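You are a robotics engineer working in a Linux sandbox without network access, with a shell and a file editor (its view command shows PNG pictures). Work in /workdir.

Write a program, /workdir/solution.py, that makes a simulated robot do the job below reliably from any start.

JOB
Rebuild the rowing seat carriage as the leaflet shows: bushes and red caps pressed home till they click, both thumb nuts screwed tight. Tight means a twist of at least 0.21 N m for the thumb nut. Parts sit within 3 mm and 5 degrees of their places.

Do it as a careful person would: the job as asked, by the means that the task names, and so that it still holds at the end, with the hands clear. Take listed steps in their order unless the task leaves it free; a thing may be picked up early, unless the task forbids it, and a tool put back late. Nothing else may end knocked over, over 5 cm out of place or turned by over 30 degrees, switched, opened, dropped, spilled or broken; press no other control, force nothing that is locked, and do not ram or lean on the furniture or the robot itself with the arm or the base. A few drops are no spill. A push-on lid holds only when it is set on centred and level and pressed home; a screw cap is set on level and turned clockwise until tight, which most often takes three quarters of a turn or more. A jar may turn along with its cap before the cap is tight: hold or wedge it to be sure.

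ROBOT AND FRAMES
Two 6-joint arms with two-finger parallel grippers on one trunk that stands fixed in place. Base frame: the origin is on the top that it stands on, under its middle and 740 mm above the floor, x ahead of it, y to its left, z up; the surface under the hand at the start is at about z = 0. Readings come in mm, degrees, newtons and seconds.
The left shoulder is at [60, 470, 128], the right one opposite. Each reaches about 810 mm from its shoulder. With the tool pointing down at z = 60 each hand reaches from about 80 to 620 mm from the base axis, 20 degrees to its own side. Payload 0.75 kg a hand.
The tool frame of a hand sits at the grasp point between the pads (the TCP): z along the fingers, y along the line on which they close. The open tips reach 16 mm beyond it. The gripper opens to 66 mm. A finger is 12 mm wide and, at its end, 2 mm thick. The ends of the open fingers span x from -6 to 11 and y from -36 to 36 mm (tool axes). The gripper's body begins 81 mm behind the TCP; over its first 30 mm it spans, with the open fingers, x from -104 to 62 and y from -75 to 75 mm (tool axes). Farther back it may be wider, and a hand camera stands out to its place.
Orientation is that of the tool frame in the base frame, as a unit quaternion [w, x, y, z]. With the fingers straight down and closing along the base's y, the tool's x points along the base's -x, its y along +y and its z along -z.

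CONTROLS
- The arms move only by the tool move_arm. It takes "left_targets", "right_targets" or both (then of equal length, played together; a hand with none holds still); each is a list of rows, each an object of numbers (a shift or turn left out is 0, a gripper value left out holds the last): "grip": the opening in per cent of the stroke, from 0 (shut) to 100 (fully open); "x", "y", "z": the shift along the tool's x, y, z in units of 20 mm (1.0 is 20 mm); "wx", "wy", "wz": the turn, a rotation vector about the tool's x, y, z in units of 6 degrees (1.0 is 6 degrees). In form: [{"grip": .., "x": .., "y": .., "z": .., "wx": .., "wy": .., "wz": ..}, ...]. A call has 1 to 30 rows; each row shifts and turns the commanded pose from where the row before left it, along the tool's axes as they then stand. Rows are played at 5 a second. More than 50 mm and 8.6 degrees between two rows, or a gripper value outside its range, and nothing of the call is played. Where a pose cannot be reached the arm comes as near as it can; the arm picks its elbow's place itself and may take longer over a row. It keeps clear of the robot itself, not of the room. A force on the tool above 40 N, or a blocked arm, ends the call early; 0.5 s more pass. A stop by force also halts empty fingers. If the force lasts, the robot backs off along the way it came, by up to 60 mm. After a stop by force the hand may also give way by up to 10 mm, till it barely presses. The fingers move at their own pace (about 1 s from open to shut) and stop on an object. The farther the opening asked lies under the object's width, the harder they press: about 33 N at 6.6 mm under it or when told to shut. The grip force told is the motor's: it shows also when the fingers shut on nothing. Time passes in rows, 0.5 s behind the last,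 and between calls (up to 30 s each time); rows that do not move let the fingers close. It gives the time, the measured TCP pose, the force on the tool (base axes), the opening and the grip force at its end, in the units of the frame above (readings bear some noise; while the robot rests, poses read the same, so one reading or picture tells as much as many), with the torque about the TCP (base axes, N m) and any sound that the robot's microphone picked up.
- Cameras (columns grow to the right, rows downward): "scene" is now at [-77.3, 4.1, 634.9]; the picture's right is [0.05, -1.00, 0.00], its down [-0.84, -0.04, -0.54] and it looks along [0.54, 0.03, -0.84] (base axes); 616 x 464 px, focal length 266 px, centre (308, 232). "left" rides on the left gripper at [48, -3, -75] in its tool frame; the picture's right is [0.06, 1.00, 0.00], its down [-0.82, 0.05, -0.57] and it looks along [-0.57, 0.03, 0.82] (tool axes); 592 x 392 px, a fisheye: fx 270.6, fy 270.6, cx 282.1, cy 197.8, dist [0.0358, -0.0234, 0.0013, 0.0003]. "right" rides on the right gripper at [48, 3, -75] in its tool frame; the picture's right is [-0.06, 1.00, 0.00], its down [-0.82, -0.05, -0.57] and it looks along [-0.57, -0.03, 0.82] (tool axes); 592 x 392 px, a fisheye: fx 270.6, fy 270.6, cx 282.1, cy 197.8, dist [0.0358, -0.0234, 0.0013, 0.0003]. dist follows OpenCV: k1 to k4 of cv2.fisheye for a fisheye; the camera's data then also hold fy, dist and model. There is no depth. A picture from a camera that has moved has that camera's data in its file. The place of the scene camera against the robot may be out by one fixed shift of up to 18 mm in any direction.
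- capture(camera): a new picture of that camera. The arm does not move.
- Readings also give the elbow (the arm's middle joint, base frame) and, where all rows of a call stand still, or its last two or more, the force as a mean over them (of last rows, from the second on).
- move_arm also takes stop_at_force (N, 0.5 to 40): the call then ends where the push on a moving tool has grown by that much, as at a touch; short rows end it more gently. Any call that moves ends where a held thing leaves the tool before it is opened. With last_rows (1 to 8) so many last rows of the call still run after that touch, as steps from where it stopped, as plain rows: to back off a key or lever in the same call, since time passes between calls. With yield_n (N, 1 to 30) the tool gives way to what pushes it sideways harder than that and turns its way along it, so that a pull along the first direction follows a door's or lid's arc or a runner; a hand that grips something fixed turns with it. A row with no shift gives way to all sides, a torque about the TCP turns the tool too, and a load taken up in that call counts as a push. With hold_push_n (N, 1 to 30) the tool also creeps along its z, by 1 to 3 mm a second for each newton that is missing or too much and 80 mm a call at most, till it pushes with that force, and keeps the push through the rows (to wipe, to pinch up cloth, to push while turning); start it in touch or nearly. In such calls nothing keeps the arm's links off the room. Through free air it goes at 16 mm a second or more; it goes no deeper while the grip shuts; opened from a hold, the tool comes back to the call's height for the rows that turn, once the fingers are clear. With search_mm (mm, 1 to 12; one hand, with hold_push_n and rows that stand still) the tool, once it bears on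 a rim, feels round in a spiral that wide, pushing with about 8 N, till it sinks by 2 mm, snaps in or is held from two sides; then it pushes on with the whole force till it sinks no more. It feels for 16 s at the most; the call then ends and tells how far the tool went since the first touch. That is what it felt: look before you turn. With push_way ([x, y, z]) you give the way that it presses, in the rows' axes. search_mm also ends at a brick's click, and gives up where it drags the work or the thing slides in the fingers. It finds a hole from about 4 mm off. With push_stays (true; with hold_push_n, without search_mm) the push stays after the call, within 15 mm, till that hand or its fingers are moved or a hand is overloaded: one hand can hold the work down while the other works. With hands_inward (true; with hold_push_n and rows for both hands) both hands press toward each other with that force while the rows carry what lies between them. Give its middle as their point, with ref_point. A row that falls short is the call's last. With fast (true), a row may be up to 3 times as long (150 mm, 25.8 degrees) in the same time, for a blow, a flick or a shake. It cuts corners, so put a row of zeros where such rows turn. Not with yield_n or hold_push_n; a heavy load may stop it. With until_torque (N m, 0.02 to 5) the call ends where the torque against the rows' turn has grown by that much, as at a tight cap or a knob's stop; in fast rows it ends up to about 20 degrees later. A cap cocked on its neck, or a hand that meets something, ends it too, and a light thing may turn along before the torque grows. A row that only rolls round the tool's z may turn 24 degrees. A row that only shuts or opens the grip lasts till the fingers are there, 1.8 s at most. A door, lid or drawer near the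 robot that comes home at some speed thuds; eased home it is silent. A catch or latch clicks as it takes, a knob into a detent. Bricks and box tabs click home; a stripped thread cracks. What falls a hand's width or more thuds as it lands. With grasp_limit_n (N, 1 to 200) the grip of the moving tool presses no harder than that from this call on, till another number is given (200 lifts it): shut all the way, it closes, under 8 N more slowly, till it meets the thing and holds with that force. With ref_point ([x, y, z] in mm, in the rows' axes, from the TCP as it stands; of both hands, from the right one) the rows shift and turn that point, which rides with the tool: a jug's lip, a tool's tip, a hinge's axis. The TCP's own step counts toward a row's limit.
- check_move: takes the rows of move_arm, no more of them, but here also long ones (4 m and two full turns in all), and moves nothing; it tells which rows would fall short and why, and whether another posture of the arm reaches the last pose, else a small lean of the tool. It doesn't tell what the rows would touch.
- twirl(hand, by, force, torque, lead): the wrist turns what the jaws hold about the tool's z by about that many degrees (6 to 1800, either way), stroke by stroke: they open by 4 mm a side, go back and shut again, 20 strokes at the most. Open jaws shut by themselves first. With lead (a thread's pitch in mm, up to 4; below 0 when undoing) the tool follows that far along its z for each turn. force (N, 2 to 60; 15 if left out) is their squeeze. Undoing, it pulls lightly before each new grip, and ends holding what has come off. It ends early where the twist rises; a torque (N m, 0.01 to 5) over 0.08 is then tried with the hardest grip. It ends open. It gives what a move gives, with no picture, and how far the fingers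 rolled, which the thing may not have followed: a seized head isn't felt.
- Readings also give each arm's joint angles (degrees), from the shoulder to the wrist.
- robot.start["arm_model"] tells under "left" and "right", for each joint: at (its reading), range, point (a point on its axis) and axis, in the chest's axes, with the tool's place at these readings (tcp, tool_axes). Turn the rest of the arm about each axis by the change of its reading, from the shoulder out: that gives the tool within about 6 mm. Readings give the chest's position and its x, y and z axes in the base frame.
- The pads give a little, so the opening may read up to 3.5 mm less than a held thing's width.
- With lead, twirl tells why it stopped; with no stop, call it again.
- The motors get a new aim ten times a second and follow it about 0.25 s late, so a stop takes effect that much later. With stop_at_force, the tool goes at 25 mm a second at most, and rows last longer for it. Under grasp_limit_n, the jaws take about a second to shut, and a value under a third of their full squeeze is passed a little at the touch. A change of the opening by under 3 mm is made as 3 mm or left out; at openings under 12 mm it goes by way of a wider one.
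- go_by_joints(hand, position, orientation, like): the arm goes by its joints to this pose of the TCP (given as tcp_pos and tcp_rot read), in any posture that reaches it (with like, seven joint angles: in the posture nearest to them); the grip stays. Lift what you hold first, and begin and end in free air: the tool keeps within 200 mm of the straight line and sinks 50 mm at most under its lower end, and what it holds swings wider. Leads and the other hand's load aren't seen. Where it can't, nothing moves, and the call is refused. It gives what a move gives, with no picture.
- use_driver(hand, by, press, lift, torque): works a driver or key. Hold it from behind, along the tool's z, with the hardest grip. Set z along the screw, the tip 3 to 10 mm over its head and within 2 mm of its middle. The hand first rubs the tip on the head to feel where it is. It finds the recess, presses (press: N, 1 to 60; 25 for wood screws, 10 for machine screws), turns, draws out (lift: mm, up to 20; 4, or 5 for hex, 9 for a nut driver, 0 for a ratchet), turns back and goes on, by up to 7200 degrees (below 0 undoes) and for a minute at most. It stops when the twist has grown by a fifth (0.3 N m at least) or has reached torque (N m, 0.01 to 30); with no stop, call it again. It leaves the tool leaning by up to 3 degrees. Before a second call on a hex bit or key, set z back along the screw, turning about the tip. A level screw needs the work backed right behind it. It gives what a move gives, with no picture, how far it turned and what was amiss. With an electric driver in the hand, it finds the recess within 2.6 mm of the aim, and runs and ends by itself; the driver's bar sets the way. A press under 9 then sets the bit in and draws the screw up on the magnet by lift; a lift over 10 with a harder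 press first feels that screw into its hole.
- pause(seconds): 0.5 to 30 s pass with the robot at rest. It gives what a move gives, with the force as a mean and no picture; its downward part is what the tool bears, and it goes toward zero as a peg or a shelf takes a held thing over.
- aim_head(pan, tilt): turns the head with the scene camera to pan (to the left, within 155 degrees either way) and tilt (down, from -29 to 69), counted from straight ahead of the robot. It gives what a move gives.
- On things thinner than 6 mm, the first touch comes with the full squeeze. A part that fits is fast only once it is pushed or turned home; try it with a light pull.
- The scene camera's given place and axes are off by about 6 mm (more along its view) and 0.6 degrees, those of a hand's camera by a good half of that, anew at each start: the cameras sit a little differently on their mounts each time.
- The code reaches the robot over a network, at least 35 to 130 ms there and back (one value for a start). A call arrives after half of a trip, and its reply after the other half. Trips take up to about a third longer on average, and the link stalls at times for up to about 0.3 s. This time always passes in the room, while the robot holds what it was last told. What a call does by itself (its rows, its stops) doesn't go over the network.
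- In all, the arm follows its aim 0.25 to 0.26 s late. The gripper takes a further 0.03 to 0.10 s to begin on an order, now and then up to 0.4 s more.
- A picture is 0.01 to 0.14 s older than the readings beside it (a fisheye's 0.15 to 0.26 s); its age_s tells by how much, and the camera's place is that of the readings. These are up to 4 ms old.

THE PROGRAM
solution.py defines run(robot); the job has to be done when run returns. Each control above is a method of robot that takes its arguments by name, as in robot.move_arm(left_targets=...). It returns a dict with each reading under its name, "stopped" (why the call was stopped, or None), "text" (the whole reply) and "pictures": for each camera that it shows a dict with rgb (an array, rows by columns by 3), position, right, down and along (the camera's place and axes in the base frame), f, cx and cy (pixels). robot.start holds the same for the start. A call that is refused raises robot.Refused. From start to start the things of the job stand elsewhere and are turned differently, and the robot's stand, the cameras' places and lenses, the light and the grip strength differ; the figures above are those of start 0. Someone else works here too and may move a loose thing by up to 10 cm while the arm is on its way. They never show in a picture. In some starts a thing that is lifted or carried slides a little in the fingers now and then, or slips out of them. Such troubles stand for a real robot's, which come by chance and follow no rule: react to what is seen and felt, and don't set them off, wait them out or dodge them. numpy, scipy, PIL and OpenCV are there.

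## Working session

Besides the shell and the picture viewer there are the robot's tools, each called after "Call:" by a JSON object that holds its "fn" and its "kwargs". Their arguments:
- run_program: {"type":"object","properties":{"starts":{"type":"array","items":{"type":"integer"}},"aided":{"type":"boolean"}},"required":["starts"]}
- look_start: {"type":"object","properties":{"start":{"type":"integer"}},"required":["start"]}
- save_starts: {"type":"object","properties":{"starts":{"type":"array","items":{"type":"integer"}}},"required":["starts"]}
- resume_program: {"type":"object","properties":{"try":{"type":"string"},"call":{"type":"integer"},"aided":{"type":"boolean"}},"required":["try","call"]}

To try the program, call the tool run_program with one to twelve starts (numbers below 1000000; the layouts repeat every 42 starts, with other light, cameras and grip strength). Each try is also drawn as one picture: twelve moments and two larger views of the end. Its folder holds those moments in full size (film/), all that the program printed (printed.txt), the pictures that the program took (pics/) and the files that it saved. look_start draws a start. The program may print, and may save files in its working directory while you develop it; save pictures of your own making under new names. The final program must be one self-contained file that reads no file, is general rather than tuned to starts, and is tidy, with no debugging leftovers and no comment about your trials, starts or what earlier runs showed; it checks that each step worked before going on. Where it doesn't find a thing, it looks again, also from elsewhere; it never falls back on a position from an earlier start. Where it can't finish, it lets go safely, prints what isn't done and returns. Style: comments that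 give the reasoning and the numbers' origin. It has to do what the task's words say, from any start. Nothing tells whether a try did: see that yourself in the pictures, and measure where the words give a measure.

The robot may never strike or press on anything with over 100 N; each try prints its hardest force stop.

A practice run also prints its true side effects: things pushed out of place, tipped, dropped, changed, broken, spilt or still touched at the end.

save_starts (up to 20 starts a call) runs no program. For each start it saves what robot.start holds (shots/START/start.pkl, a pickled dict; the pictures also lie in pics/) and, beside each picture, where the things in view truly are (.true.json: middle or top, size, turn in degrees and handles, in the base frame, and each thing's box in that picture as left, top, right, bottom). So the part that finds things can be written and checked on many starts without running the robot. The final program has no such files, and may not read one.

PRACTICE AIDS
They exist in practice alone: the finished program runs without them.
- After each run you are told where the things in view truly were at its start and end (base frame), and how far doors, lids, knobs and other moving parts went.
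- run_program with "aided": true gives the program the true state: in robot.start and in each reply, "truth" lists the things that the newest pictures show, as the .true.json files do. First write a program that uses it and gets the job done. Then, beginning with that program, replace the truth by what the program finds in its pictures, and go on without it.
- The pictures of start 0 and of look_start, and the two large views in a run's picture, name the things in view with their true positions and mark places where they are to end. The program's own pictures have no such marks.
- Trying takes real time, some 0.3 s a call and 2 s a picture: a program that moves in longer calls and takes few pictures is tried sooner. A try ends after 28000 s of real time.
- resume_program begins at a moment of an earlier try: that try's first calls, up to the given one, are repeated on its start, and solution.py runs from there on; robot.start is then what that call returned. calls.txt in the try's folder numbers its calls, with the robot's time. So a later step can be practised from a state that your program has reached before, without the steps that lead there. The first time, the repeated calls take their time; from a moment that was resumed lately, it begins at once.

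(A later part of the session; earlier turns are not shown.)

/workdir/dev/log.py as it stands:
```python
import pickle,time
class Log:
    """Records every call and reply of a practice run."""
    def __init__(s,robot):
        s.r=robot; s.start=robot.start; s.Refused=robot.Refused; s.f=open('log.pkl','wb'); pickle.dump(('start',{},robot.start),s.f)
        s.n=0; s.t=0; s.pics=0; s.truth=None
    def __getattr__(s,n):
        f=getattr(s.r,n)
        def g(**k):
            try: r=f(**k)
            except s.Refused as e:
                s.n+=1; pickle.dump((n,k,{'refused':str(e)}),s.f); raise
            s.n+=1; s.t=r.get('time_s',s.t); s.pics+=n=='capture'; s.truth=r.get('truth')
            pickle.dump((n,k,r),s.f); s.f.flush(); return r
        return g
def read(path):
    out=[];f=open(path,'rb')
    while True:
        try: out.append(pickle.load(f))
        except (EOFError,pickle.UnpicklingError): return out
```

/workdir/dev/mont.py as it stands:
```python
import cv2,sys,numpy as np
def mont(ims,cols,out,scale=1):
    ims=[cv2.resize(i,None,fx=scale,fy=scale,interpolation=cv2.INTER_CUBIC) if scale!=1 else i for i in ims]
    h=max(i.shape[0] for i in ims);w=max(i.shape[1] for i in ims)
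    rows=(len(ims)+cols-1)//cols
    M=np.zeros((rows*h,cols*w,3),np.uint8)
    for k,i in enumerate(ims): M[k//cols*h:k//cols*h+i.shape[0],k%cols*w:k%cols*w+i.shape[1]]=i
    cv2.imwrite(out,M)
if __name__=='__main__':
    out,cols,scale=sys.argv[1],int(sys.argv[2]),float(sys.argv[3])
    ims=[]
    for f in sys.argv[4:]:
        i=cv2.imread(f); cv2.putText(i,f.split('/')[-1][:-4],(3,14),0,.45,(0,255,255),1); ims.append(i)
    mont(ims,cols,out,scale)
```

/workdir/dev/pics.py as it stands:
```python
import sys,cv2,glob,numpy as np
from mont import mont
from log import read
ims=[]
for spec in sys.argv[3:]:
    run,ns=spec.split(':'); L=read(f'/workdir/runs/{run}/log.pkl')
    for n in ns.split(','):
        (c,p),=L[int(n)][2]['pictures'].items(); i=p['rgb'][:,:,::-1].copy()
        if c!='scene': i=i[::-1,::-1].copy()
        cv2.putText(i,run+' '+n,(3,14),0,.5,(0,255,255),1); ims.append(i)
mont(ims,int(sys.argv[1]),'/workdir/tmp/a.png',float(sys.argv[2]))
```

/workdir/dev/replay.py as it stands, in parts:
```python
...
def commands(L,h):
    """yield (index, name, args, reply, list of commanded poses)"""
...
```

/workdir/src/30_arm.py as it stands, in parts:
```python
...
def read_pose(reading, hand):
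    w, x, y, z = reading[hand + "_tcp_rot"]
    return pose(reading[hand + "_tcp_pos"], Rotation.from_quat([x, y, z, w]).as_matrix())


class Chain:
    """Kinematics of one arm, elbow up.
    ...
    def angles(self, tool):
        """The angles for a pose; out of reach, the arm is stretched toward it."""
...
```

```bash
cd /workdir/dev; python3 - <<'EOF'
from replay import *
L=read('/workdir/runs/020_start13/log.pkl')
for i in range(400,418):
    n,k,r=L[i]
    if 'right_width' in r:
        t=[t for t in r['truth'] if t['name']=='side plate'] if isinstance(r['truth'],list) else r['truth']
        print(i,n,r['right_tcp_pos'],r['right_width'],r['right_grip_force'],r['right_force'],r['right_torque'],[(a['centre'],a['tilt'],a['yaw']) for a in t],[ (a['centre'],a['yaw']) for a in r['truth'] if 'frame' in a['name']])
EOF
python3 pics.py 2 1 020_start16:105 020_start13:405,407,417 2>&1 | tail -1; for s in 10 11 12 14 15 18; do echo == $s; sed -n '/STEP 10 /,/STEP 11/p' ../runs/020_start$s/notes.txt | grep -vE "sees|loose" | cut -c1-120 | sed -n '5,40p'; done | head -120
```

```text
400 move_arm [396.2, -245.5, 31.5] 17.2 0.1 [-1.9, 0.6, 5.1] [-0.01, 0.11, -0.02] [([378.0, -297.0, 31.0], 12, -15.0)] [([317.0, -80.0, 55.0], -90.0)]
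401 move_arm [396.7, -244.9, 32.3] 4.5 32.3 [-1.4, -0.4, 11.9] [-0.24, 0.29, 0.0] [([377.0, -299.0, 28.0], 7, -17.0)] [([317.0, -80.0, 55.0], -90.0)]
402 move_arm [395.2, -245.2, 79.2] 3.6 32.4 [-0.9, 0.8, -4.3] [0.14, -0.09, 0.0] [([376.0, -299.0, 67.0], 2, -16.0)] [([317.0, -80.0, 55.0], -90.0)]
404 move_arm [295.5, -79.7, 145.3] 3.6 31.3 [0.5, 1.1, -1.7] [-0.03, -0.14, 0.02] [([238.0, -77.0, 135.0], 1, -90.0)] [([317.0, -80.0, 55.0], -90.0)]
406 move_arm [376.6, -84.7, 141.4] 3.6 32.1 [-2.8, -3.9, -4.0] [0.05, -0.15, -0.03] [([319.0, -82.0, 131.0], 0, -90.0)] [([317.0, -80.0, 55.0], -90.0)]
408 move_arm [376.8, -82.1, 126.7] 3.6 32.3 [3.8, 3.9, -2.0] [-0.06, -0.12, 0.04] [([319.0, -79.0, 116.0], 1, -91.0)] [([317.0, -80.0, 55.0], -90.0)]
409 move_arm [376.5, -86.0, 129.5] 3.6 32.4 [3.9, 4.0, -2.1] [0.0, -0.11, -0.05] [([319.0, -83.0, 119.0], 1, -91.0)] [([317.0, -80.0, 55.0], -90.0)]
410 move_arm [376.3, -82.1, 128.4] 3.6 32.1 [4.2, 4.7, -2.9] [-0.07, -0.14, -0.01] [([319.0, -79.0, 118.0], 2, -91.0)] [([317.0, -80.0, 55.0], -90.0)]
411 move_arm [377.3, -85.3, 132.2] 3.6 32.5 [3.0, 4.1, -3.6] [0.04, -0.16, -0.01] [([320.0, -82.0, 121.0], 1, -90.0)] [([317.0, -80.0, 55.0], -90.0)]
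412 move_arm [376.8, -82.8, 131.7] 3.6 32.1 [1.5, 3.6, -3.0] [0.02, -0.19, 0.03] [([319.0, -79.0, 121.0], 2, -91.0)] [([317.0, -80.0, 55.0], -90.0)]
413 move_arm [376.0, -85.3, 132.1] 3.6 32.3 [0.6, 1.7, -3.2] [0.03, -0.13, -0.06] [([318.0, -82.0, 121.0], 1, -90.0)] [([317.0, -80.0, 55.0], -90.0)]
414 move_arm [377.9, -83.2, 117.2] 4.2 31.9 [-1.5, -4.9, 8.2] [0.14, 0.39, 0.17] [([321.0, -80.0, 113.0], 6, -90.0)] [([317.0, -80.0, 55.0], -90.0)]
415 move_arm [378.3, -82.8, 112.4] 5.2 32.3 [0.6, -2.5, 11.0] [0.12, 0.56, 0.11] [([322.0, -80.0, 114.0], 12, -91.0)] [([317.0, -80.0, 55.0], -90.0)]
416 move_arm [379.2, -83.1, 114.0] 65.9 0.2 [0.8, 0.0, 0.3] [-0.04, 0.05, -0.03] [([327.0, -80.0, 115.0], 31, -90.0)] [([317.0, -80.0, 55.0], -90.0)]
== 10
[394 p106 t698]    settle [ 1.8 -0.4  1.8] [ 1.4 -0.4 -0. ]
[395 p106 t699]    settle [-1.2  0.7  1.8] [ 1.4 -0.   0. ]
[396 p106 t701]    reach [1.  0.4 1. ] [-0.2 -1.5  0.2] [-0.1, 0.9, 1.4] 
[397 p106 t702]    grip 3.50 33.00 [0.6, 0.3, 5.6]
[399 p107 t704]    load side plate 0.66 [ 3.7 57.  21.7] [  0.7   0.9 -57.3] 3.50
[401 p108 t710]    load side plate 0.95 [ 3.6 56.9 21.5] [  0.6   0.9 -57.3] 3.50
[401 p108 t710]    frame right 1.00 25 [ 0.3 -0.1  0.1 -0.  -0.   0.2]
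[402 p108 t714]    settle [-0.2  0.9  6. ] [ 1.1  0.1 -0. ]
[403 p108 t715]    settle [ 0.6 -1.2  5.7] [ 0.6 -0.2 -0. ]
[404 p108 t716]    settle [-0.2 -0.4  2.3] [ 0.4  0.3 -0. ]
[405 p109 t716]    load side plate 0.91 [ 3.6 56.8 21.5] [  0.3   0.9 -57.3] 3.50
[406 p109 t718]    settle [0.1 0.9 0.7] [ 0.7  0.5 -0.2]
[407 p109 t719]    settle [0.1 0.5 0.9] [0.6 0.5 0.1]
[408 p109 t721]    reach [-0.5 -1.  -3.5] [ 0.5 -0.2  0.2] [-0.5, 1.4, 4.0] 
[411 p110 t725]    check 0.83 [-1.8 -0.7  1.   1.   0.  -0.9]
[413 p111 t729] STEP 11 thumb nut
== 11
[508 p125 t889]    settle [ 2.9  1.2 -0.5] [-0.4 -0.1  0.1]
[509 p125 t890]    settle [1.1 1.2 0.7] [-0.8  0.5 -0.1]
[510 p125 t892]    reach [ 1.6 -0.3  0.6] [-1.3 -1.1  0.2] [0.3, -0.6, 1.4] 
[511 p125 t893]    grip 3.50 28.20 [-0.4, -0.6, 1.0]
[513 p126 t894]    load side plate 0.89 [ 0.2 57.1 21.4] [  1.2   1.1 -57.3] 3.50
[515 p127 t899]    load side plate 0.96 [-0.4 56.8 21.1] [  1.2   1.3 -57.3] 3.50
[515 p127 t899]    frame right 1.00 27 [-0.7  0.  -0.1 -0.1  0.1  0.3]
[516 p127 t902]    settle [0.8 1.6 6.5] [ 1.1  0.7 -0.2]
[517 p127 t903]    settle [-0.1 -2.4  1.9] [0.3 0.7 0.2]
[518 p128 t903]    load side plate 0.95 [-0.4 56.7 20.8] [  1.    1.6 -57.3] 3.50
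[519 p128 t905]    settle [ 1.2 -0.2  2. ] [0.9 0.7 0.2]
[520 p128 t906]    settle [-0.2  1.3  3.4] [ 0.8  1.2 -0.4]
[521 p128 t907]    settle [ 0.3 -0.1  3.3] [0.5 1.  0. ]
[522 p128 t910]    reach [ 0.3  0.  -3.8] [1.3 0.6 0.5] [0.1, 0.3, 6.2] 
[525 p129 t913]    check 0.78 [-0.1 -0.1  1.3 -0.5 -0.5 -0.1]
[527 p130 t918] STEP 11 thumb nut
== 12
[478 p129 t894]    settle [-0.7 -0.5  3.3] [-1.2  0.1  0.1]
[479 p129 t897]    reach [-0.2 -0.9  1.3] [-1.5 -1.4  0. ] [0.5, -0.1, 1.3] 
[480 p129 t898]    grip 3.60 32.80 [-1.1, -0.5, 3.9]
[482 p130 t900]    load side plate 0.90 [ 2.3 57.2 21.2] [  1.7   1.  -57.3] 3.60
[484 p131 t905]    load side plate 0.98 [ 1.9 56.8 20.1] [  1.7   1.7 -57.3] 3.60
[484 p131 t905]    frame right 1.00 25 [-1.2  0.2 -0.2 -0.   0.1  0.2]
[485 p131 t908]    settle [-2.2 -1.3  2.2] [0.7 0.5 0.2]
[486 p132 t908]    load side plate 0.94 [ 1.8 56.7 19.9] [  1.6   1.7 -57.3] 3.60
[487 p132 t910]    settle [-1.7 -3.5  4.1] [ 0.2  0.2 -0.2]
[488 p132 t911]    settle [-0.2  1.6  4.5] [ 1.4 -0.2  0.1]
[489 p132 t912]    settle [1.2 0.2 3.8] [ 1.  -0.6  0.1]
[490 p132 t914]    settle [-0.8 -0.9 -0.6] [0.2 0.3 0.1]
[491 p132 t916]    reach [-0.3 -0.1 -4.7] [ 1.1 -0.5  0.1] [-0.6, 0.0, 7.2] 
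[492 p132 t918]    reach [-0.4  0.  -4.3] [ 1.1 -0.4  0.1] [4.1, 5.4, 2.1] 
[495 p133 t921]    check 0.83 [ 0.8 -0.4  3.3  0.3 -2.4 -0.3]
[497 p134 t925] STEP 11 thumb nut
== 14
[381 p93 t619]    settle [ 0.7 -1.1 -0.4] [0.7 0.4 0.2]
[382 p93 t621]    reach [-0.8  1.8  0.2] [ 1.7 -0.6 -0.1] [0.3, 0.1, 1.4] 
[383 p93 t622]    grip 3.50 33.00 [-0.4, -0.1, 4.5]
[385 p94 t624]    load side plate 0.70 [  4.5 -57.   21. ] [ -0.2  -1.7 -57.3] 3.50
[387 p95 t628]    load side plate 0.80 [  4.4 -56.9  20.5] [ -0.3  -2.  -57.3] 3.50
[387 p95 t628]    frame right 1.00 29 [ 0.7 -0.1  0.1 -0.  -0.1  0.3]
[388 p95 t632]    settle [1.7 1.4 4.3] [ 0.9  0.5 -0.2]
[389 p95 t633]    settle [-1.2 -0.8  2.1] [ 0.2  1.3 -0.1]
[390 p96 t633]    load side plate 0.84 [  4.3 -56.4  19.5] [ -0.5  -2.6 -57.2] 3.50
[391 p96 t635]    settle [3.3 1.3 3.8] [1.  0.1 0.1]
[392 p96 t636]    settle [-0.4  0.3  0.6] [0.3 1.3 0.1]
[393 p96 t638]    reach [-1.2  0.8 -5.5] [0.9 0.3 0.1] [-3.9, -4.6, 3.9] 
[394 p96 t640]    reach [-0.9  0.2 -4.9] [ 0.8 -0.1  0.4] [-3.5, -4.9, 7.6] 
[397 p97 t644]    check 0.80 [-0.1 -0.1  1.2  0.2 -0.9 -0.1]
[399 p98 t649] STEP 11 thumb nut
== 15
[351 p85 t574]    settle [ 0.6 -4.8  0.7] [ 0.9 -0.2 -0.4]
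[352 p85 t575]    settle [-1.7 -2.1  0.9] [ 1.4  0.2 -0.6]
[353 p85 t576]    settle [-0.3  0.8  1. ] [ 1.1 -0.4 -0. ]
[354 p85 t578]    reach [-0.9  0.8 -0.2] [ 0.3 -1.5  0.6] [0.8, -0.2, 1.0] 
[355 p85 t580]    grip 3.60 33.30 [0.6, 1.6, 6.0]
[357 p86 t581]    load side plate 0.66 [  2.  -57.1  20.8] [  0.6  -0.4 -57.3] 3.60
[359 p87 t588]    load side plate 0.80 [  2.1 -57.4  20.3] [  0.7  -1.5 -57.3] 3.60
[359 p87 t588]    frame right 1.00 32 [-1.   0.2 -0.2  0.   0.1 -0.1]
[360 p87 t591]    settle [ 2.9 -2.3  0.9] [ 0.6  0.6 -0.5]
[361 p87 t592]    settle [ 0.7 -1.3  1.1] [0.7 0.7 0. ]
[362 p88 t592]    load side plate 0.85 [  2.2 -57.3  20. ] [  0.8  -1.7 -57.3] 3.60
[363 p88 t594]    settle [-1.  -0.4  1.8] [ 0.8  0.9 -0.1]
[364 p88 t595]    settle [-0.3  0.6  2.2] [1.  0.5 0.1]
[365 p88 t597]    reach [ 0.6 -0.5 -5.2] [ 1.2 -0.1  0.3] [-2.5, -0.8, 6.8] 
[366 p88 t599]    reach [ 0.4 -0.4 -4.2] [ 1.4 -0.3  0.2] [-1.8, -1.2, 12.8] 
[369 p89 t602]    check 0.66 [ 0.1  0.1  2.2 -0.  -0.7  0.1]
[371 p90 t608] STEP 11 thumb nut
== 18
[364 p87 t611]    settle [-3.8  2.2  1.6] [-0.7 -0.5  0.3]
[365 p87 t612]    settle [1.5 0.6 1.8] [-0.9 -1.4  0.3]
[366 p87 t614]    reach [ 1.3 -0.1  0.9] [-0.8 -2.  -0.1] [1.2, 0.5, 0.5] 
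[367 p87 t616]    grip 3.50 32.80 [0.7, -0.7, 5.6]
[369 p88 t617]    load side plate 0.87 [ 1.6 56.9 21.4] [ -1.2   1.  -57.3] 3.50
[371 p89 t621]    load side plate 0.88 [ 1.6 57.  21.2] [ -1.1   0.9 -57.3] 3.50
[371 p89 t621]    frame right 1.00 25 [-0.4  0.1 -0.1 -0.   0.   0.1]
[372 p89 t624]    settle [-3.5  1.5  4.2] [1.5 0.7 0.1]
[373 p89 t625]    settle [-1.1 -0.   2.5] [ 0.9 -0.2  0. ]
[374 p90 t625]    load side plate 0.91 [ 1.6 56.7 20.5] [ -1.1   1.3 -57.3] 3.50
[375 p90 t627]    settle [-2.3 -3.3  3.8] [0.2 0.3 0.2]
[376 p90 t628]    settle [1.  1.6 4.1] [ 1.1 -0.4 -0.3]
[377 p90 t629]    settle [-0.7  0.9  1.2] [0.6 0.2 0.2]
[378 p90 t630]    settle [-0.3 -0.6  0.7] [ 0.1  0.2 -0.2]
[379 p90 t633]    reach [ 0.  -0.8 -3.6] [ 0.6 -0.4  0.4] [0.9, 2.8, 7.0] 
[382 p91 t636]    check 0.75 [ 0.6 -0.6  3.1 -0.2 -1.6 -0.1]
[384 p92 t641] STEP 11 thumb nut
```

View /workdir/tmp/a.png

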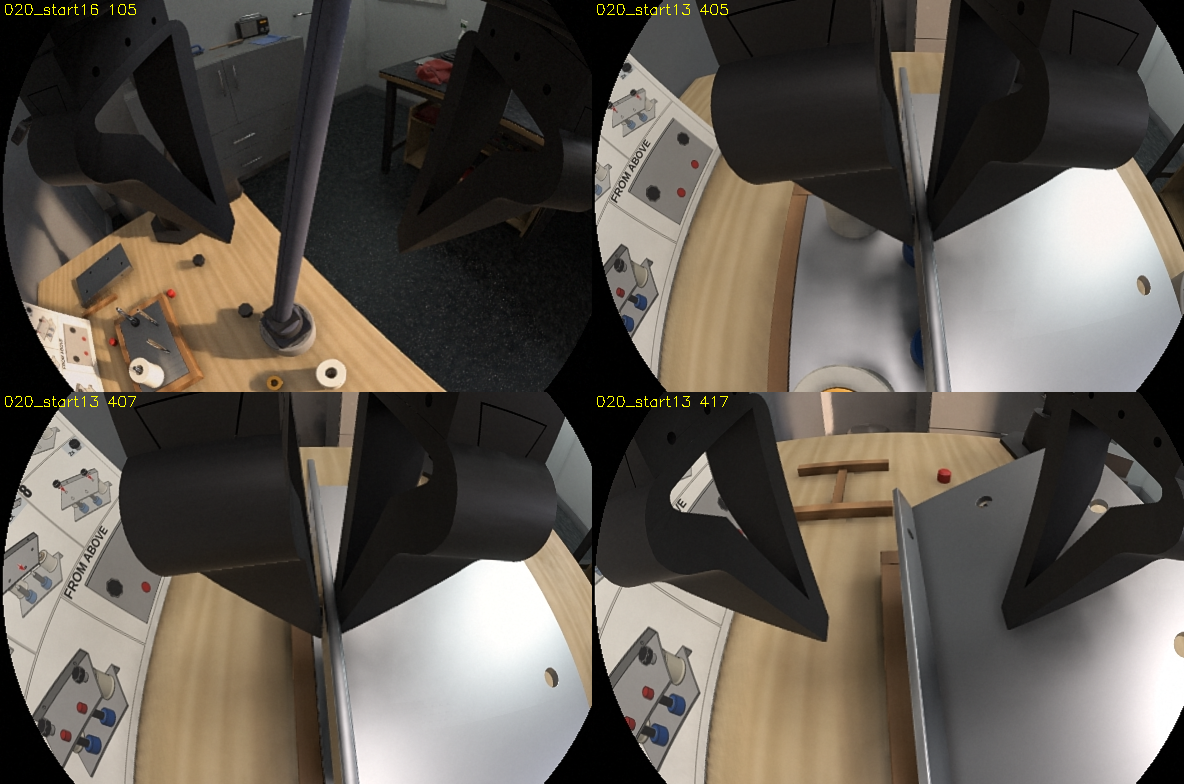

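```bash
cd /workdir/dev; cat fits.py | head -30; python3 - <<'EOF'
from replay import *
L=read('/workdir/runs/020_start13/log.pkl')
ch=Chain(L[0][2],'right')
for i,n,k,r,path in commands(L,'right'):
    if 404<=i<=413:
        q=ch.angles(read_pose(r,'right')); c=ch.angles(path[-1]); print(i,len(path),'cmd',c,'meas',q,'lag',q-c)
EOF
```

```text
"""python3 fits.py COLS SIZE run:n1,n2 ... : crops with the kept part fits drawn (raw | overlay)"""
import sys
from replay import *
from mont import mont
from t31 import kept_views
K={k.name:k for k in KINDS+[PLATE]}
ims=[]
for spec in sys.argv[3:]:
    run,ns=spec.split(':'); kv=kept_views(run,'part')
    for n in map(int,ns.split(',')):
        c=[(v,k) for v,k in kv if v.n==n]
        if not c: print('none',run,n); continue
        v,k=max(c,key=lambda x:x[1]['share']); kind=K[k['kind']]; P=invert(k['eye'])@k['result']
        px=v.pixels(carry(P,kind.edges(P).points)); hull=np.clip(v.pixels(carry(P,kind.hull)),0,[592,392])
        for pts in((),px):
            im=crop(v,hull,int(sys.argv[2]),.55,pts,pad=14); cv2.putText(im,f"{run[4:]} {n} {k['share']:.2f}",(3,14),0,.5,(0,255,255),1); ims.append(im)
mont(ims,int(sys.argv[1]),'/workdir/tmp/a.png')
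404 17 cmd [ 59.56  31.57  65.74  -1.23  83.91 148.24] meas [ 59.24  32.95  64.68  -0.75  84.67 147.55] lag [-0.31  1.38 -1.06  0.48  0.76 -0.7 ]
406 13 cmd [ 51.14  41.61  49.02  -2.64  89.85 140.39] meas [ 51.46  42.92  49.23  -2.14  90.6  140.2 ] lag [ 0.33  1.3   0.21  0.5   0.75 -0.19]
408 4 cmd [ 51.14  39.77  53.14  -1.81  85.73 141.2 ] meas [ 51.48  42.86  52.11  -1.77  86.83 140.8 ] lag [ 0.34  3.09 -1.02  0.04  1.1  -0.4 ]
409 3 cmd [ 51.14  39.41  53.14  -2.57  86.56 140.47] meas [ 51.45  42.27  52.58  -2.32  87.24 140.71] lag [ 0.31  2.87 -0.56  0.25  0.68  0.24]
410 3 cmd [ 51.14  39.41  53.14  -1.82  85.61 140.34] meas [ 51.51  42.27  52.77  -1.72  86.18 140.67] lag [ 0.37  2.86 -0.37  0.1   0.57  0.33]
411 3 cmd [ 51.14  38.96  53.14  -2.66  86.22 140.34] meas [ 51.46  41.81  52.84  -2.41  86.64 140.34] lag [ 0.33  2.85 -0.3   0.25  0.42 -0.01]
412 3 cmd [ 51.14  38.96  53.14  -1.86  85.66 140.92] meas [ 51.48  41.79  52.95  -1.88  86.04 140.81] lag [ 0.34  2.83 -0.19 -0.02  0.38 -0.11]
413 3 cmd [ 51.14  38.96  53.14  -2.5   86.24 140.19] meas [ 51.44  41.68  53.06  -2.06  86.62 140.13] lag [ 0.3   2.72 -0.08  0.45  0.37 -0.06]
```

```bash
cd /workdir; ls; ls runs | tail -15; wc -l src/*; cat src/10_base.py src/20_view.py
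```

```text
build.py
dev
pics
runs
shots
solution.py
src
src_ctx3
start0
tmp
018_start16
018_start23
018_start5
018_start6
019_start16
020_start10
020_start11
020_start12
020_start13
020_start14
020_start15
020_start16
020_start17
020_start18
020_start19
    91 src/10_base.py
   219 src/20_view.py
   407 src/30_arm.py
    85 src/40_things.py
   185 src/45_parts.py
    53 src/47_plate.py
   180 src/50_room.py
   340 src/60_hand.py
   535 src/70_job.py
  2095 total
"""Rebuild the rowing seat carriage as its leaflet shows."""
import re
from collections import namedtuple
from contextlib import suppress
from copy import copy
from functools import cache, cached_property
from itertools import combinations, product, repeat

import cv2
import numpy as np
from scipy.spatial.transform import Rotation

X, Y, Z = np.eye(3)


# ------------------------------------------------------------------ geometry
# Lengths are in mm and angles in degrees. A pose is a 4 x 4 matrix; a step is
# six numbers, a shift and a rotation vector, both in the parent's axes.

def turn(vector):
    return cv2.Rodrigues(np.radians(vector, dtype=float))[0]


def turn_of(axes):
    return np.degrees(cv2.Rodrigues(np.ascontiguousarray(axes))[0].ravel())


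def pose(position=(0, 0, 0), axes=np.eye(3)):
    result = np.eye(4)
    result[:3, :3], result[:3, 3] = axes, position
    return result


def invert(place):
    return pose(-place[:3, 3] @ place[:3, :3], place[:3, :3].T)


def carry(place, points):
    return np.asarray(points, float) @ place[:3, :3].T + place[:3, 3]


def nudge(place, step):
    return pose(place[:3, 3] + step[:3], turn(step[3:]) @ place[:3, :3])


def shifted(place, shift):
    return pose(place[:3, 3] + shift, place[:3, :3])


def step_to(goal, place):
    return np.r_[goal[:3, 3] - place[:3, 3], turn_of(goal[:3, :3] @ place[:3, :3].T)]


def length(vector):
    return np.linalg.norm(vector, axis=-1)


def unit(vector):
    return vector / (length(vector)[..., None] + 1e-12)


def heading(vector):
    return np.degrees(np.arctan2(vector[1], vector[0]))


def wrap(angle):
    return (angle + 180) % 360 - 180


def off_upright(axis):
    return np.degrees(np.arccos(np.clip(axis[2], -1, 1)))


def ramp(value, zero, one):
    return np.clip((value - zero) / (one - zero), 0, 1)


def spokes(count):
    """Level unit vectors, evenly spread round the circle."""
    angle = np.arange(count) * 2 * np.pi / count
    return np.c_[np.cos(angle), np.sin(angle), 0 * angle]


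def slopes(place_of, state):
    """How the pose place_of(state) changes with each entry of the state."""
    here = place_of(state)
    return np.array([step_to(place_of(state + d), here) for d in 0.05 * np.eye(len(state))]).T / 0.05


class Trouble(Exception):
    """A step cannot be done as things stand."""


# ------------------------------------------------------------------ pictures

class View:
    """A picture, its lens, and the best known pose of the camera that took it."""

    def __init__(self, picture):
        self.rgb = picture["rgb"].astype(np.float32)
        axes = np.array([picture["right"], picture["down"], picture["along"]]).T
        self.pose = pose(picture["position"], Rotation.from_matrix(axes).as_matrix())
        self.focal = np.array([picture["f"], picture.get("fy", picture["f"])])
        self.centre = np.array([picture["cx"], picture["cy"]]) - 0.5
        self.dist = picture.get("dist")
        # Where the room is seen. A fisheye's picture ends 305 px from its middle.
        height, width = self.rgb.shape[:2]
        self.usable = np.ones((height, width), np.float32)
        if self.dist is not None:
            rows, columns = np.mgrid[:height, :width]
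            self.usable[np.hypot(columns - self.centre[0], rows - self.centre[1]) > 290] = 0

    def pixels(self, points):
        """Project points that are given in the camera's axes."""
        if self.dist is None:
            return points[..., :2] / np.maximum(points[..., 2:], 1) * self.focal + self.centre
        radius = length(points[..., :2]) + 1e-9
        angle = np.minimum(np.arctan2(radius, points[..., 2]), 1.6)
        return points[..., :2] * (angle * self._bend(angle) / radius)[..., None] * self.focal + self.centre

    def _bend(self, angle):
        square, (k1, k2, k3, k4) = angle * angle, self.dist
        return 1 + square * (k1 + square * (k2 + square * (k3 + square * k4)))

    def project(self, points):
        return self.pixels(carry(invert(self.pose), points))

    def rays(self, pixels):
        flat = (np.asarray(pixels, float) - self.centre) / self.focal
        radius = length(flat)[..., None] + 1e-9
        angle = np.arctan(radius) if self.dist is None else radius
        for _ in range(0 if self.dist is None else 6):
            angle = radius / self._bend(angle)
        return np.concatenate([flat * np.sin(angle) / radius, np.cos(angle)], -1) @ self.pose[:3, :3].T

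    def on_level(self, pixels, height):
        """Where the pixels' rays meet a level plane; far away if they never do."""
        rays, eye = self.rays(pixels), self.pose[:3, 3]
        return eye + rays * (max(eye[2] - height, 1) / np.maximum(-rays[..., 2:], 0.02))

    def cover(self, pixels, margin=3):
        """Mark the convex hull of these pixels as hidden."""
        hull = cv2.convexHull(np.clip(pixels, -3000, 3000).round().astype(np.int32))
        cv2.fillConvexPoly(self.usable, hull, 0)
        cv2.polylines(self.usable, [hull], True, 0, 2 * margin)

    def without(self, silhouettes):
        """A copy in which these hulls, too, are hidden."""
        view = copy(self)
        view.tones, view.table, view.usable = self.tones, self.table, self.usable.copy()
        for pixels in silhouettes:
            view.cover(pixels, 2)
        return view

    @cached_property
    def tones(self):
        """Redness, yellowness and lightness, as log ratios to the table nearby.

        The table is the light wood that fills most of each picture. Measuring
        against it takes out the camera's colour cast and the patches of sun.
        """
        red, green, blue = cv2.split(np.log(cv2.GaussianBlur(self.rgb, (0, 0), 0.6) + 8))
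        tones = np.dstack([red - green, green - blue, (red + green + blue) / 3])
        wood = (abs(tones[..., 0] - 0.12) < 0.17) & (abs(tones[..., 1] - 0.28) < 0.18) & (tones[..., 2] > 4.2)
        wood &= self.usable > 0
        usual = np.median(tones[wood], axis=0) if wood.sum() > 500 else np.array([0.12, 0.25, 5.0])
        table = (table_misfit(tones - usual) < 0.7) & (self.usable > 0)
        small = cv2.resize(np.dstack([(tones - usual) * table[..., None], table]).astype(np.float32),
                           None, fx=0.25, fy=0.25, interpolation=cv2.INTER_AREA)
        wide = cv2.GaussianBlur(small, (0, 0), 10)
        near = cv2.GaussianBlur(small, (0, 0), 2.5) + 0.1 * wide
        local = np.dstack([wide[..., :2] / (wide[..., 3:] + 0.02), near[..., 2] / (near[..., 3] + 0.002)])
        return (tones - usual - cv2.resize(local, tones.shape[1::-1])).astype(np.float32)

    @cached_property
    def table(self):
        """From 0 to 1, how much each pixel looks like the bare table."""
        return ramp(table_misfit(self.tones), 1.2, 0.8) * self.usable


def table_misfit(tones):
    """Under 1 for the table's tones. Sunlight warms the wood as it lightens it, and shade cools it."""
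    red, yellow, light = np.moveaxis(tones, -1, 0)
    sun = np.clip(light, -0.4, 0.6)
    red, yellow = (tone - np.clip(tone, np.minimum(0.1 * sun, 0), np.maximum(0.16 * sun, 0)) for tone in (red, yellow))
    return np.maximum.reduce([abs(red) / 0.08, abs(yellow) / 0.15, abs(red + yellow) / 0.16, abs(light) / 1.1])


def sample(image, pixels):
    """Bilinear samples of an image; zero outside it."""
    flat = pixels.reshape(-1, 2).astype(np.float32)
    block = np.resize(flat, (len(flat) // 512 + 1, 512, 2))
    values = cv2.remap(image, block, None, cv2.INTER_LINEAR)
    return values.reshape((-1,) + image.shape[2:])[:len(flat)].reshape(pixels.shape[:-1] + image.shape[2:])


# ------------------------------------------------------------------ fitting edges

Edges = namedtuple("Edges", "points along outward")
Fit = namedtuple("Fit", "state cov share count")


def straight(start, end, outward, spacing=4.0, trim=2.0):
    """Points on a straight edge, short of its corners."""
    start, end = np.array(start, float), np.array(end, float)
    span, along = length(end - start), unit(end - start)
    points = start + np.linspace(trim, span - trim, max(int(span / spacing), 3))[:, None] * along
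    return Edges(points, np.tile(along, (len(points), 1)), np.tile(outward, (len(points), 1)).astype(float))


def joined(edges):
    return Edges(*map(np.concatenate, zip(*edges)))


def outline(view, place, edges):
    """Pixels and outward normals of edges whose owner has this pose in the camera."""
    pixels, ahead, outside = (view.pixels(carry(place, edges.points + 0.2 * way))
                              for way in (0, edges.along, edges.outward))
    normals = unit((ahead - pixels)[:, ::-1] * [1, -1])
    return pixels, normals * np.where(((outside - pixels) * normals).sum(1) < 0, -1, 1)[:, None]


def any_change(colours):
    """Strength of a colour step of either sign, along profiles sampled every half pixel."""
    return length(colours[:, 3:] - colours[:, :-3]) / np.sqrt(3)


def to_lighter(colours):
    light = colours.mean(-1)
    return light[:, 3:] - light[:, :-3]


def to_wood(colours):
    """A step from grey metal to wood: red less blue, scaled so that the metal reads zero."""
    inside = colours[:, :3].mean(1) + 1
    warmth = colours[..., 0] - colours[..., 2] * np.median(inside[:, 0] / inside[:, 2])
    return warmth[:, 3:] - warmth[:, :-3]


def find_edges(view, pixels, normals, span, strength_of):
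    """Offset of the clearest step within span pixels along each normal, if seen, and if clear."""
    offsets = np.arange(-span - 1.25, span + 1.3, 0.5)
    probes = pixels[:, None] + offsets[:, None] * normals[:, None]
    seen = sample(view.usable, probes).min(1) > 0.9
    if not seen.any():
        return np.zeros(len(pixels)), seen, seen
    strength = np.zeros((len(pixels), len(offsets) - 3))
    strength[seen] = strength_of(sample(view.rgb, probes[seen]))
    middles = offsets[3:] - 0.75
    before, here, after = strength[:, :-2], strength[:, 1:-1], strength[:, 2:]
    peaks = np.where((here >= before) & (here >= after), here, 0)
    best = np.arange(len(pixels)), (peaks * np.exp(-0.5 * (middles[1:-1] / span) ** 2)).argmax(1)
    bend = np.minimum(before[best] - 2 * here[best] + after[best], -1e-6)
    # The grain of the pictures makes steps of up to about 5 grey levels.
    return (middles[best[1] + 1] + 0.25 * np.clip((before[best] - after[best]) / bend, -1, 1),
            seen, peaks[best] > 6)


def fit_edges(view, edges_of, place_of, mean, cov, spans, strength_of=any_change, state=None):
    """Kalman update of a state from the edges of a thing whose pose in the camera is place_of(state).

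    The edges are sought within ever smaller spans. share is the part of the
    count of points in view that end up within 0.8 px of a clear edge.
    """
    state = mean if state is None else state
    for span in spans:
        place = place_of(state)
        edges = edges_of(place)
        pixels, normals = outline(view, place, edges)
        offsets, seen, clear = find_edges(view, pixels, normals, span, strength_of)
        if clear.sum() < 6:
            return Fit(mean, cov, 0.0, int(seen.sum()))
        moves = np.array([((view.pixels(carry(nudge(place, d), edges.points)) - pixels) * normals).sum(1) / 0.05
                          for d in 0.05 * np.eye(6)] + [np.ones(len(pixels))]).T
        # The seventh unknown: blur and shading make a whole outline look up to 0.25 px larger or smaller.
        chain = np.vstack([slopes(place_of, state), 0 * state])
        spread, back = chain @ cov @ chain.T + np.diag([0] * 6 + [0.25 ** 2]), chain @ (mean - state)
        misses = offsets
        for _ in range(5):
            # Neighbouring points err alike, so all together count as 16 readings good to 0.25 px.
            weights = clear / (1 + (misses / (0.3 * span)) ** 2) ** 2 * min(16 / clear.sum(), 0.3) / 0.25 ** 2
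            information = moves.T @ (moves * weights[:, None])
            blend = np.linalg.inv(np.eye(7) + information @ spread)
            pull = blend @ moves.T @ (weights * (offsets - moves @ back))
            misses = offsets - moves @ (back + spread @ pull)
        gain = cov @ chain.T
        state = mean + gain @ pull
    cov = cov - gain @ blend @ information @ gain.T
    return Fit(state, (cov + cov.T) / 2, (clear & (abs(misses) < 0.8)).sum() / seen.sum(), int(seen.sum()))


def search_edges(view, edges, place_of, mean, cov, inside, reaches=(7, 5, 3, 2)):
    """A start for fit_edges: the likely state in which the image 'inside' falls most across the edges."""
    random = np.random.default_rng(0)
    place, chain = place_of(mean), slopes(place_of, mean)
    spread = chain @ cov @ chain.T + 1e-6 * np.eye(6)
    edges = Edges(*(part[::max(len(part) // 60, 1)] for part in edges))
    best, scatter = np.zeros(6), 1.5 * spread
    for reach in reaches:
        normals = outline(view, nudge(place, best), edges)[1]
        steps = np.vstack([best, random.multivariate_normal(best, scatter, 2500)])
        axes = Rotation.from_rotvec(steps[:, 3:], degrees=True).as_matrix() @ place[:3, :3]
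        pixels = view.pixels(edges.points @ axes.transpose(0, 2, 1) + place[:3, 3] + steps[:, None, :3])
        soft = cv2.GaussianBlur(inside, (0, 0), 0.35 * reach)
        inner, outer = pixels - reach * normals, pixels + reach * normals
        score = ((sample(soft, inner) - sample(soft, outer))
                 * sample(view.usable, inner) * sample(view.usable, outer)).mean(1)
        good = steps[np.argsort(-score)[:15]]
        best, scatter = good[0], (good - good[0]).T @ (good - good[0]) / len(good) + 0.002 * spread
    return mean + cov @ chain.T @ np.linalg.solve(spread, best)
```

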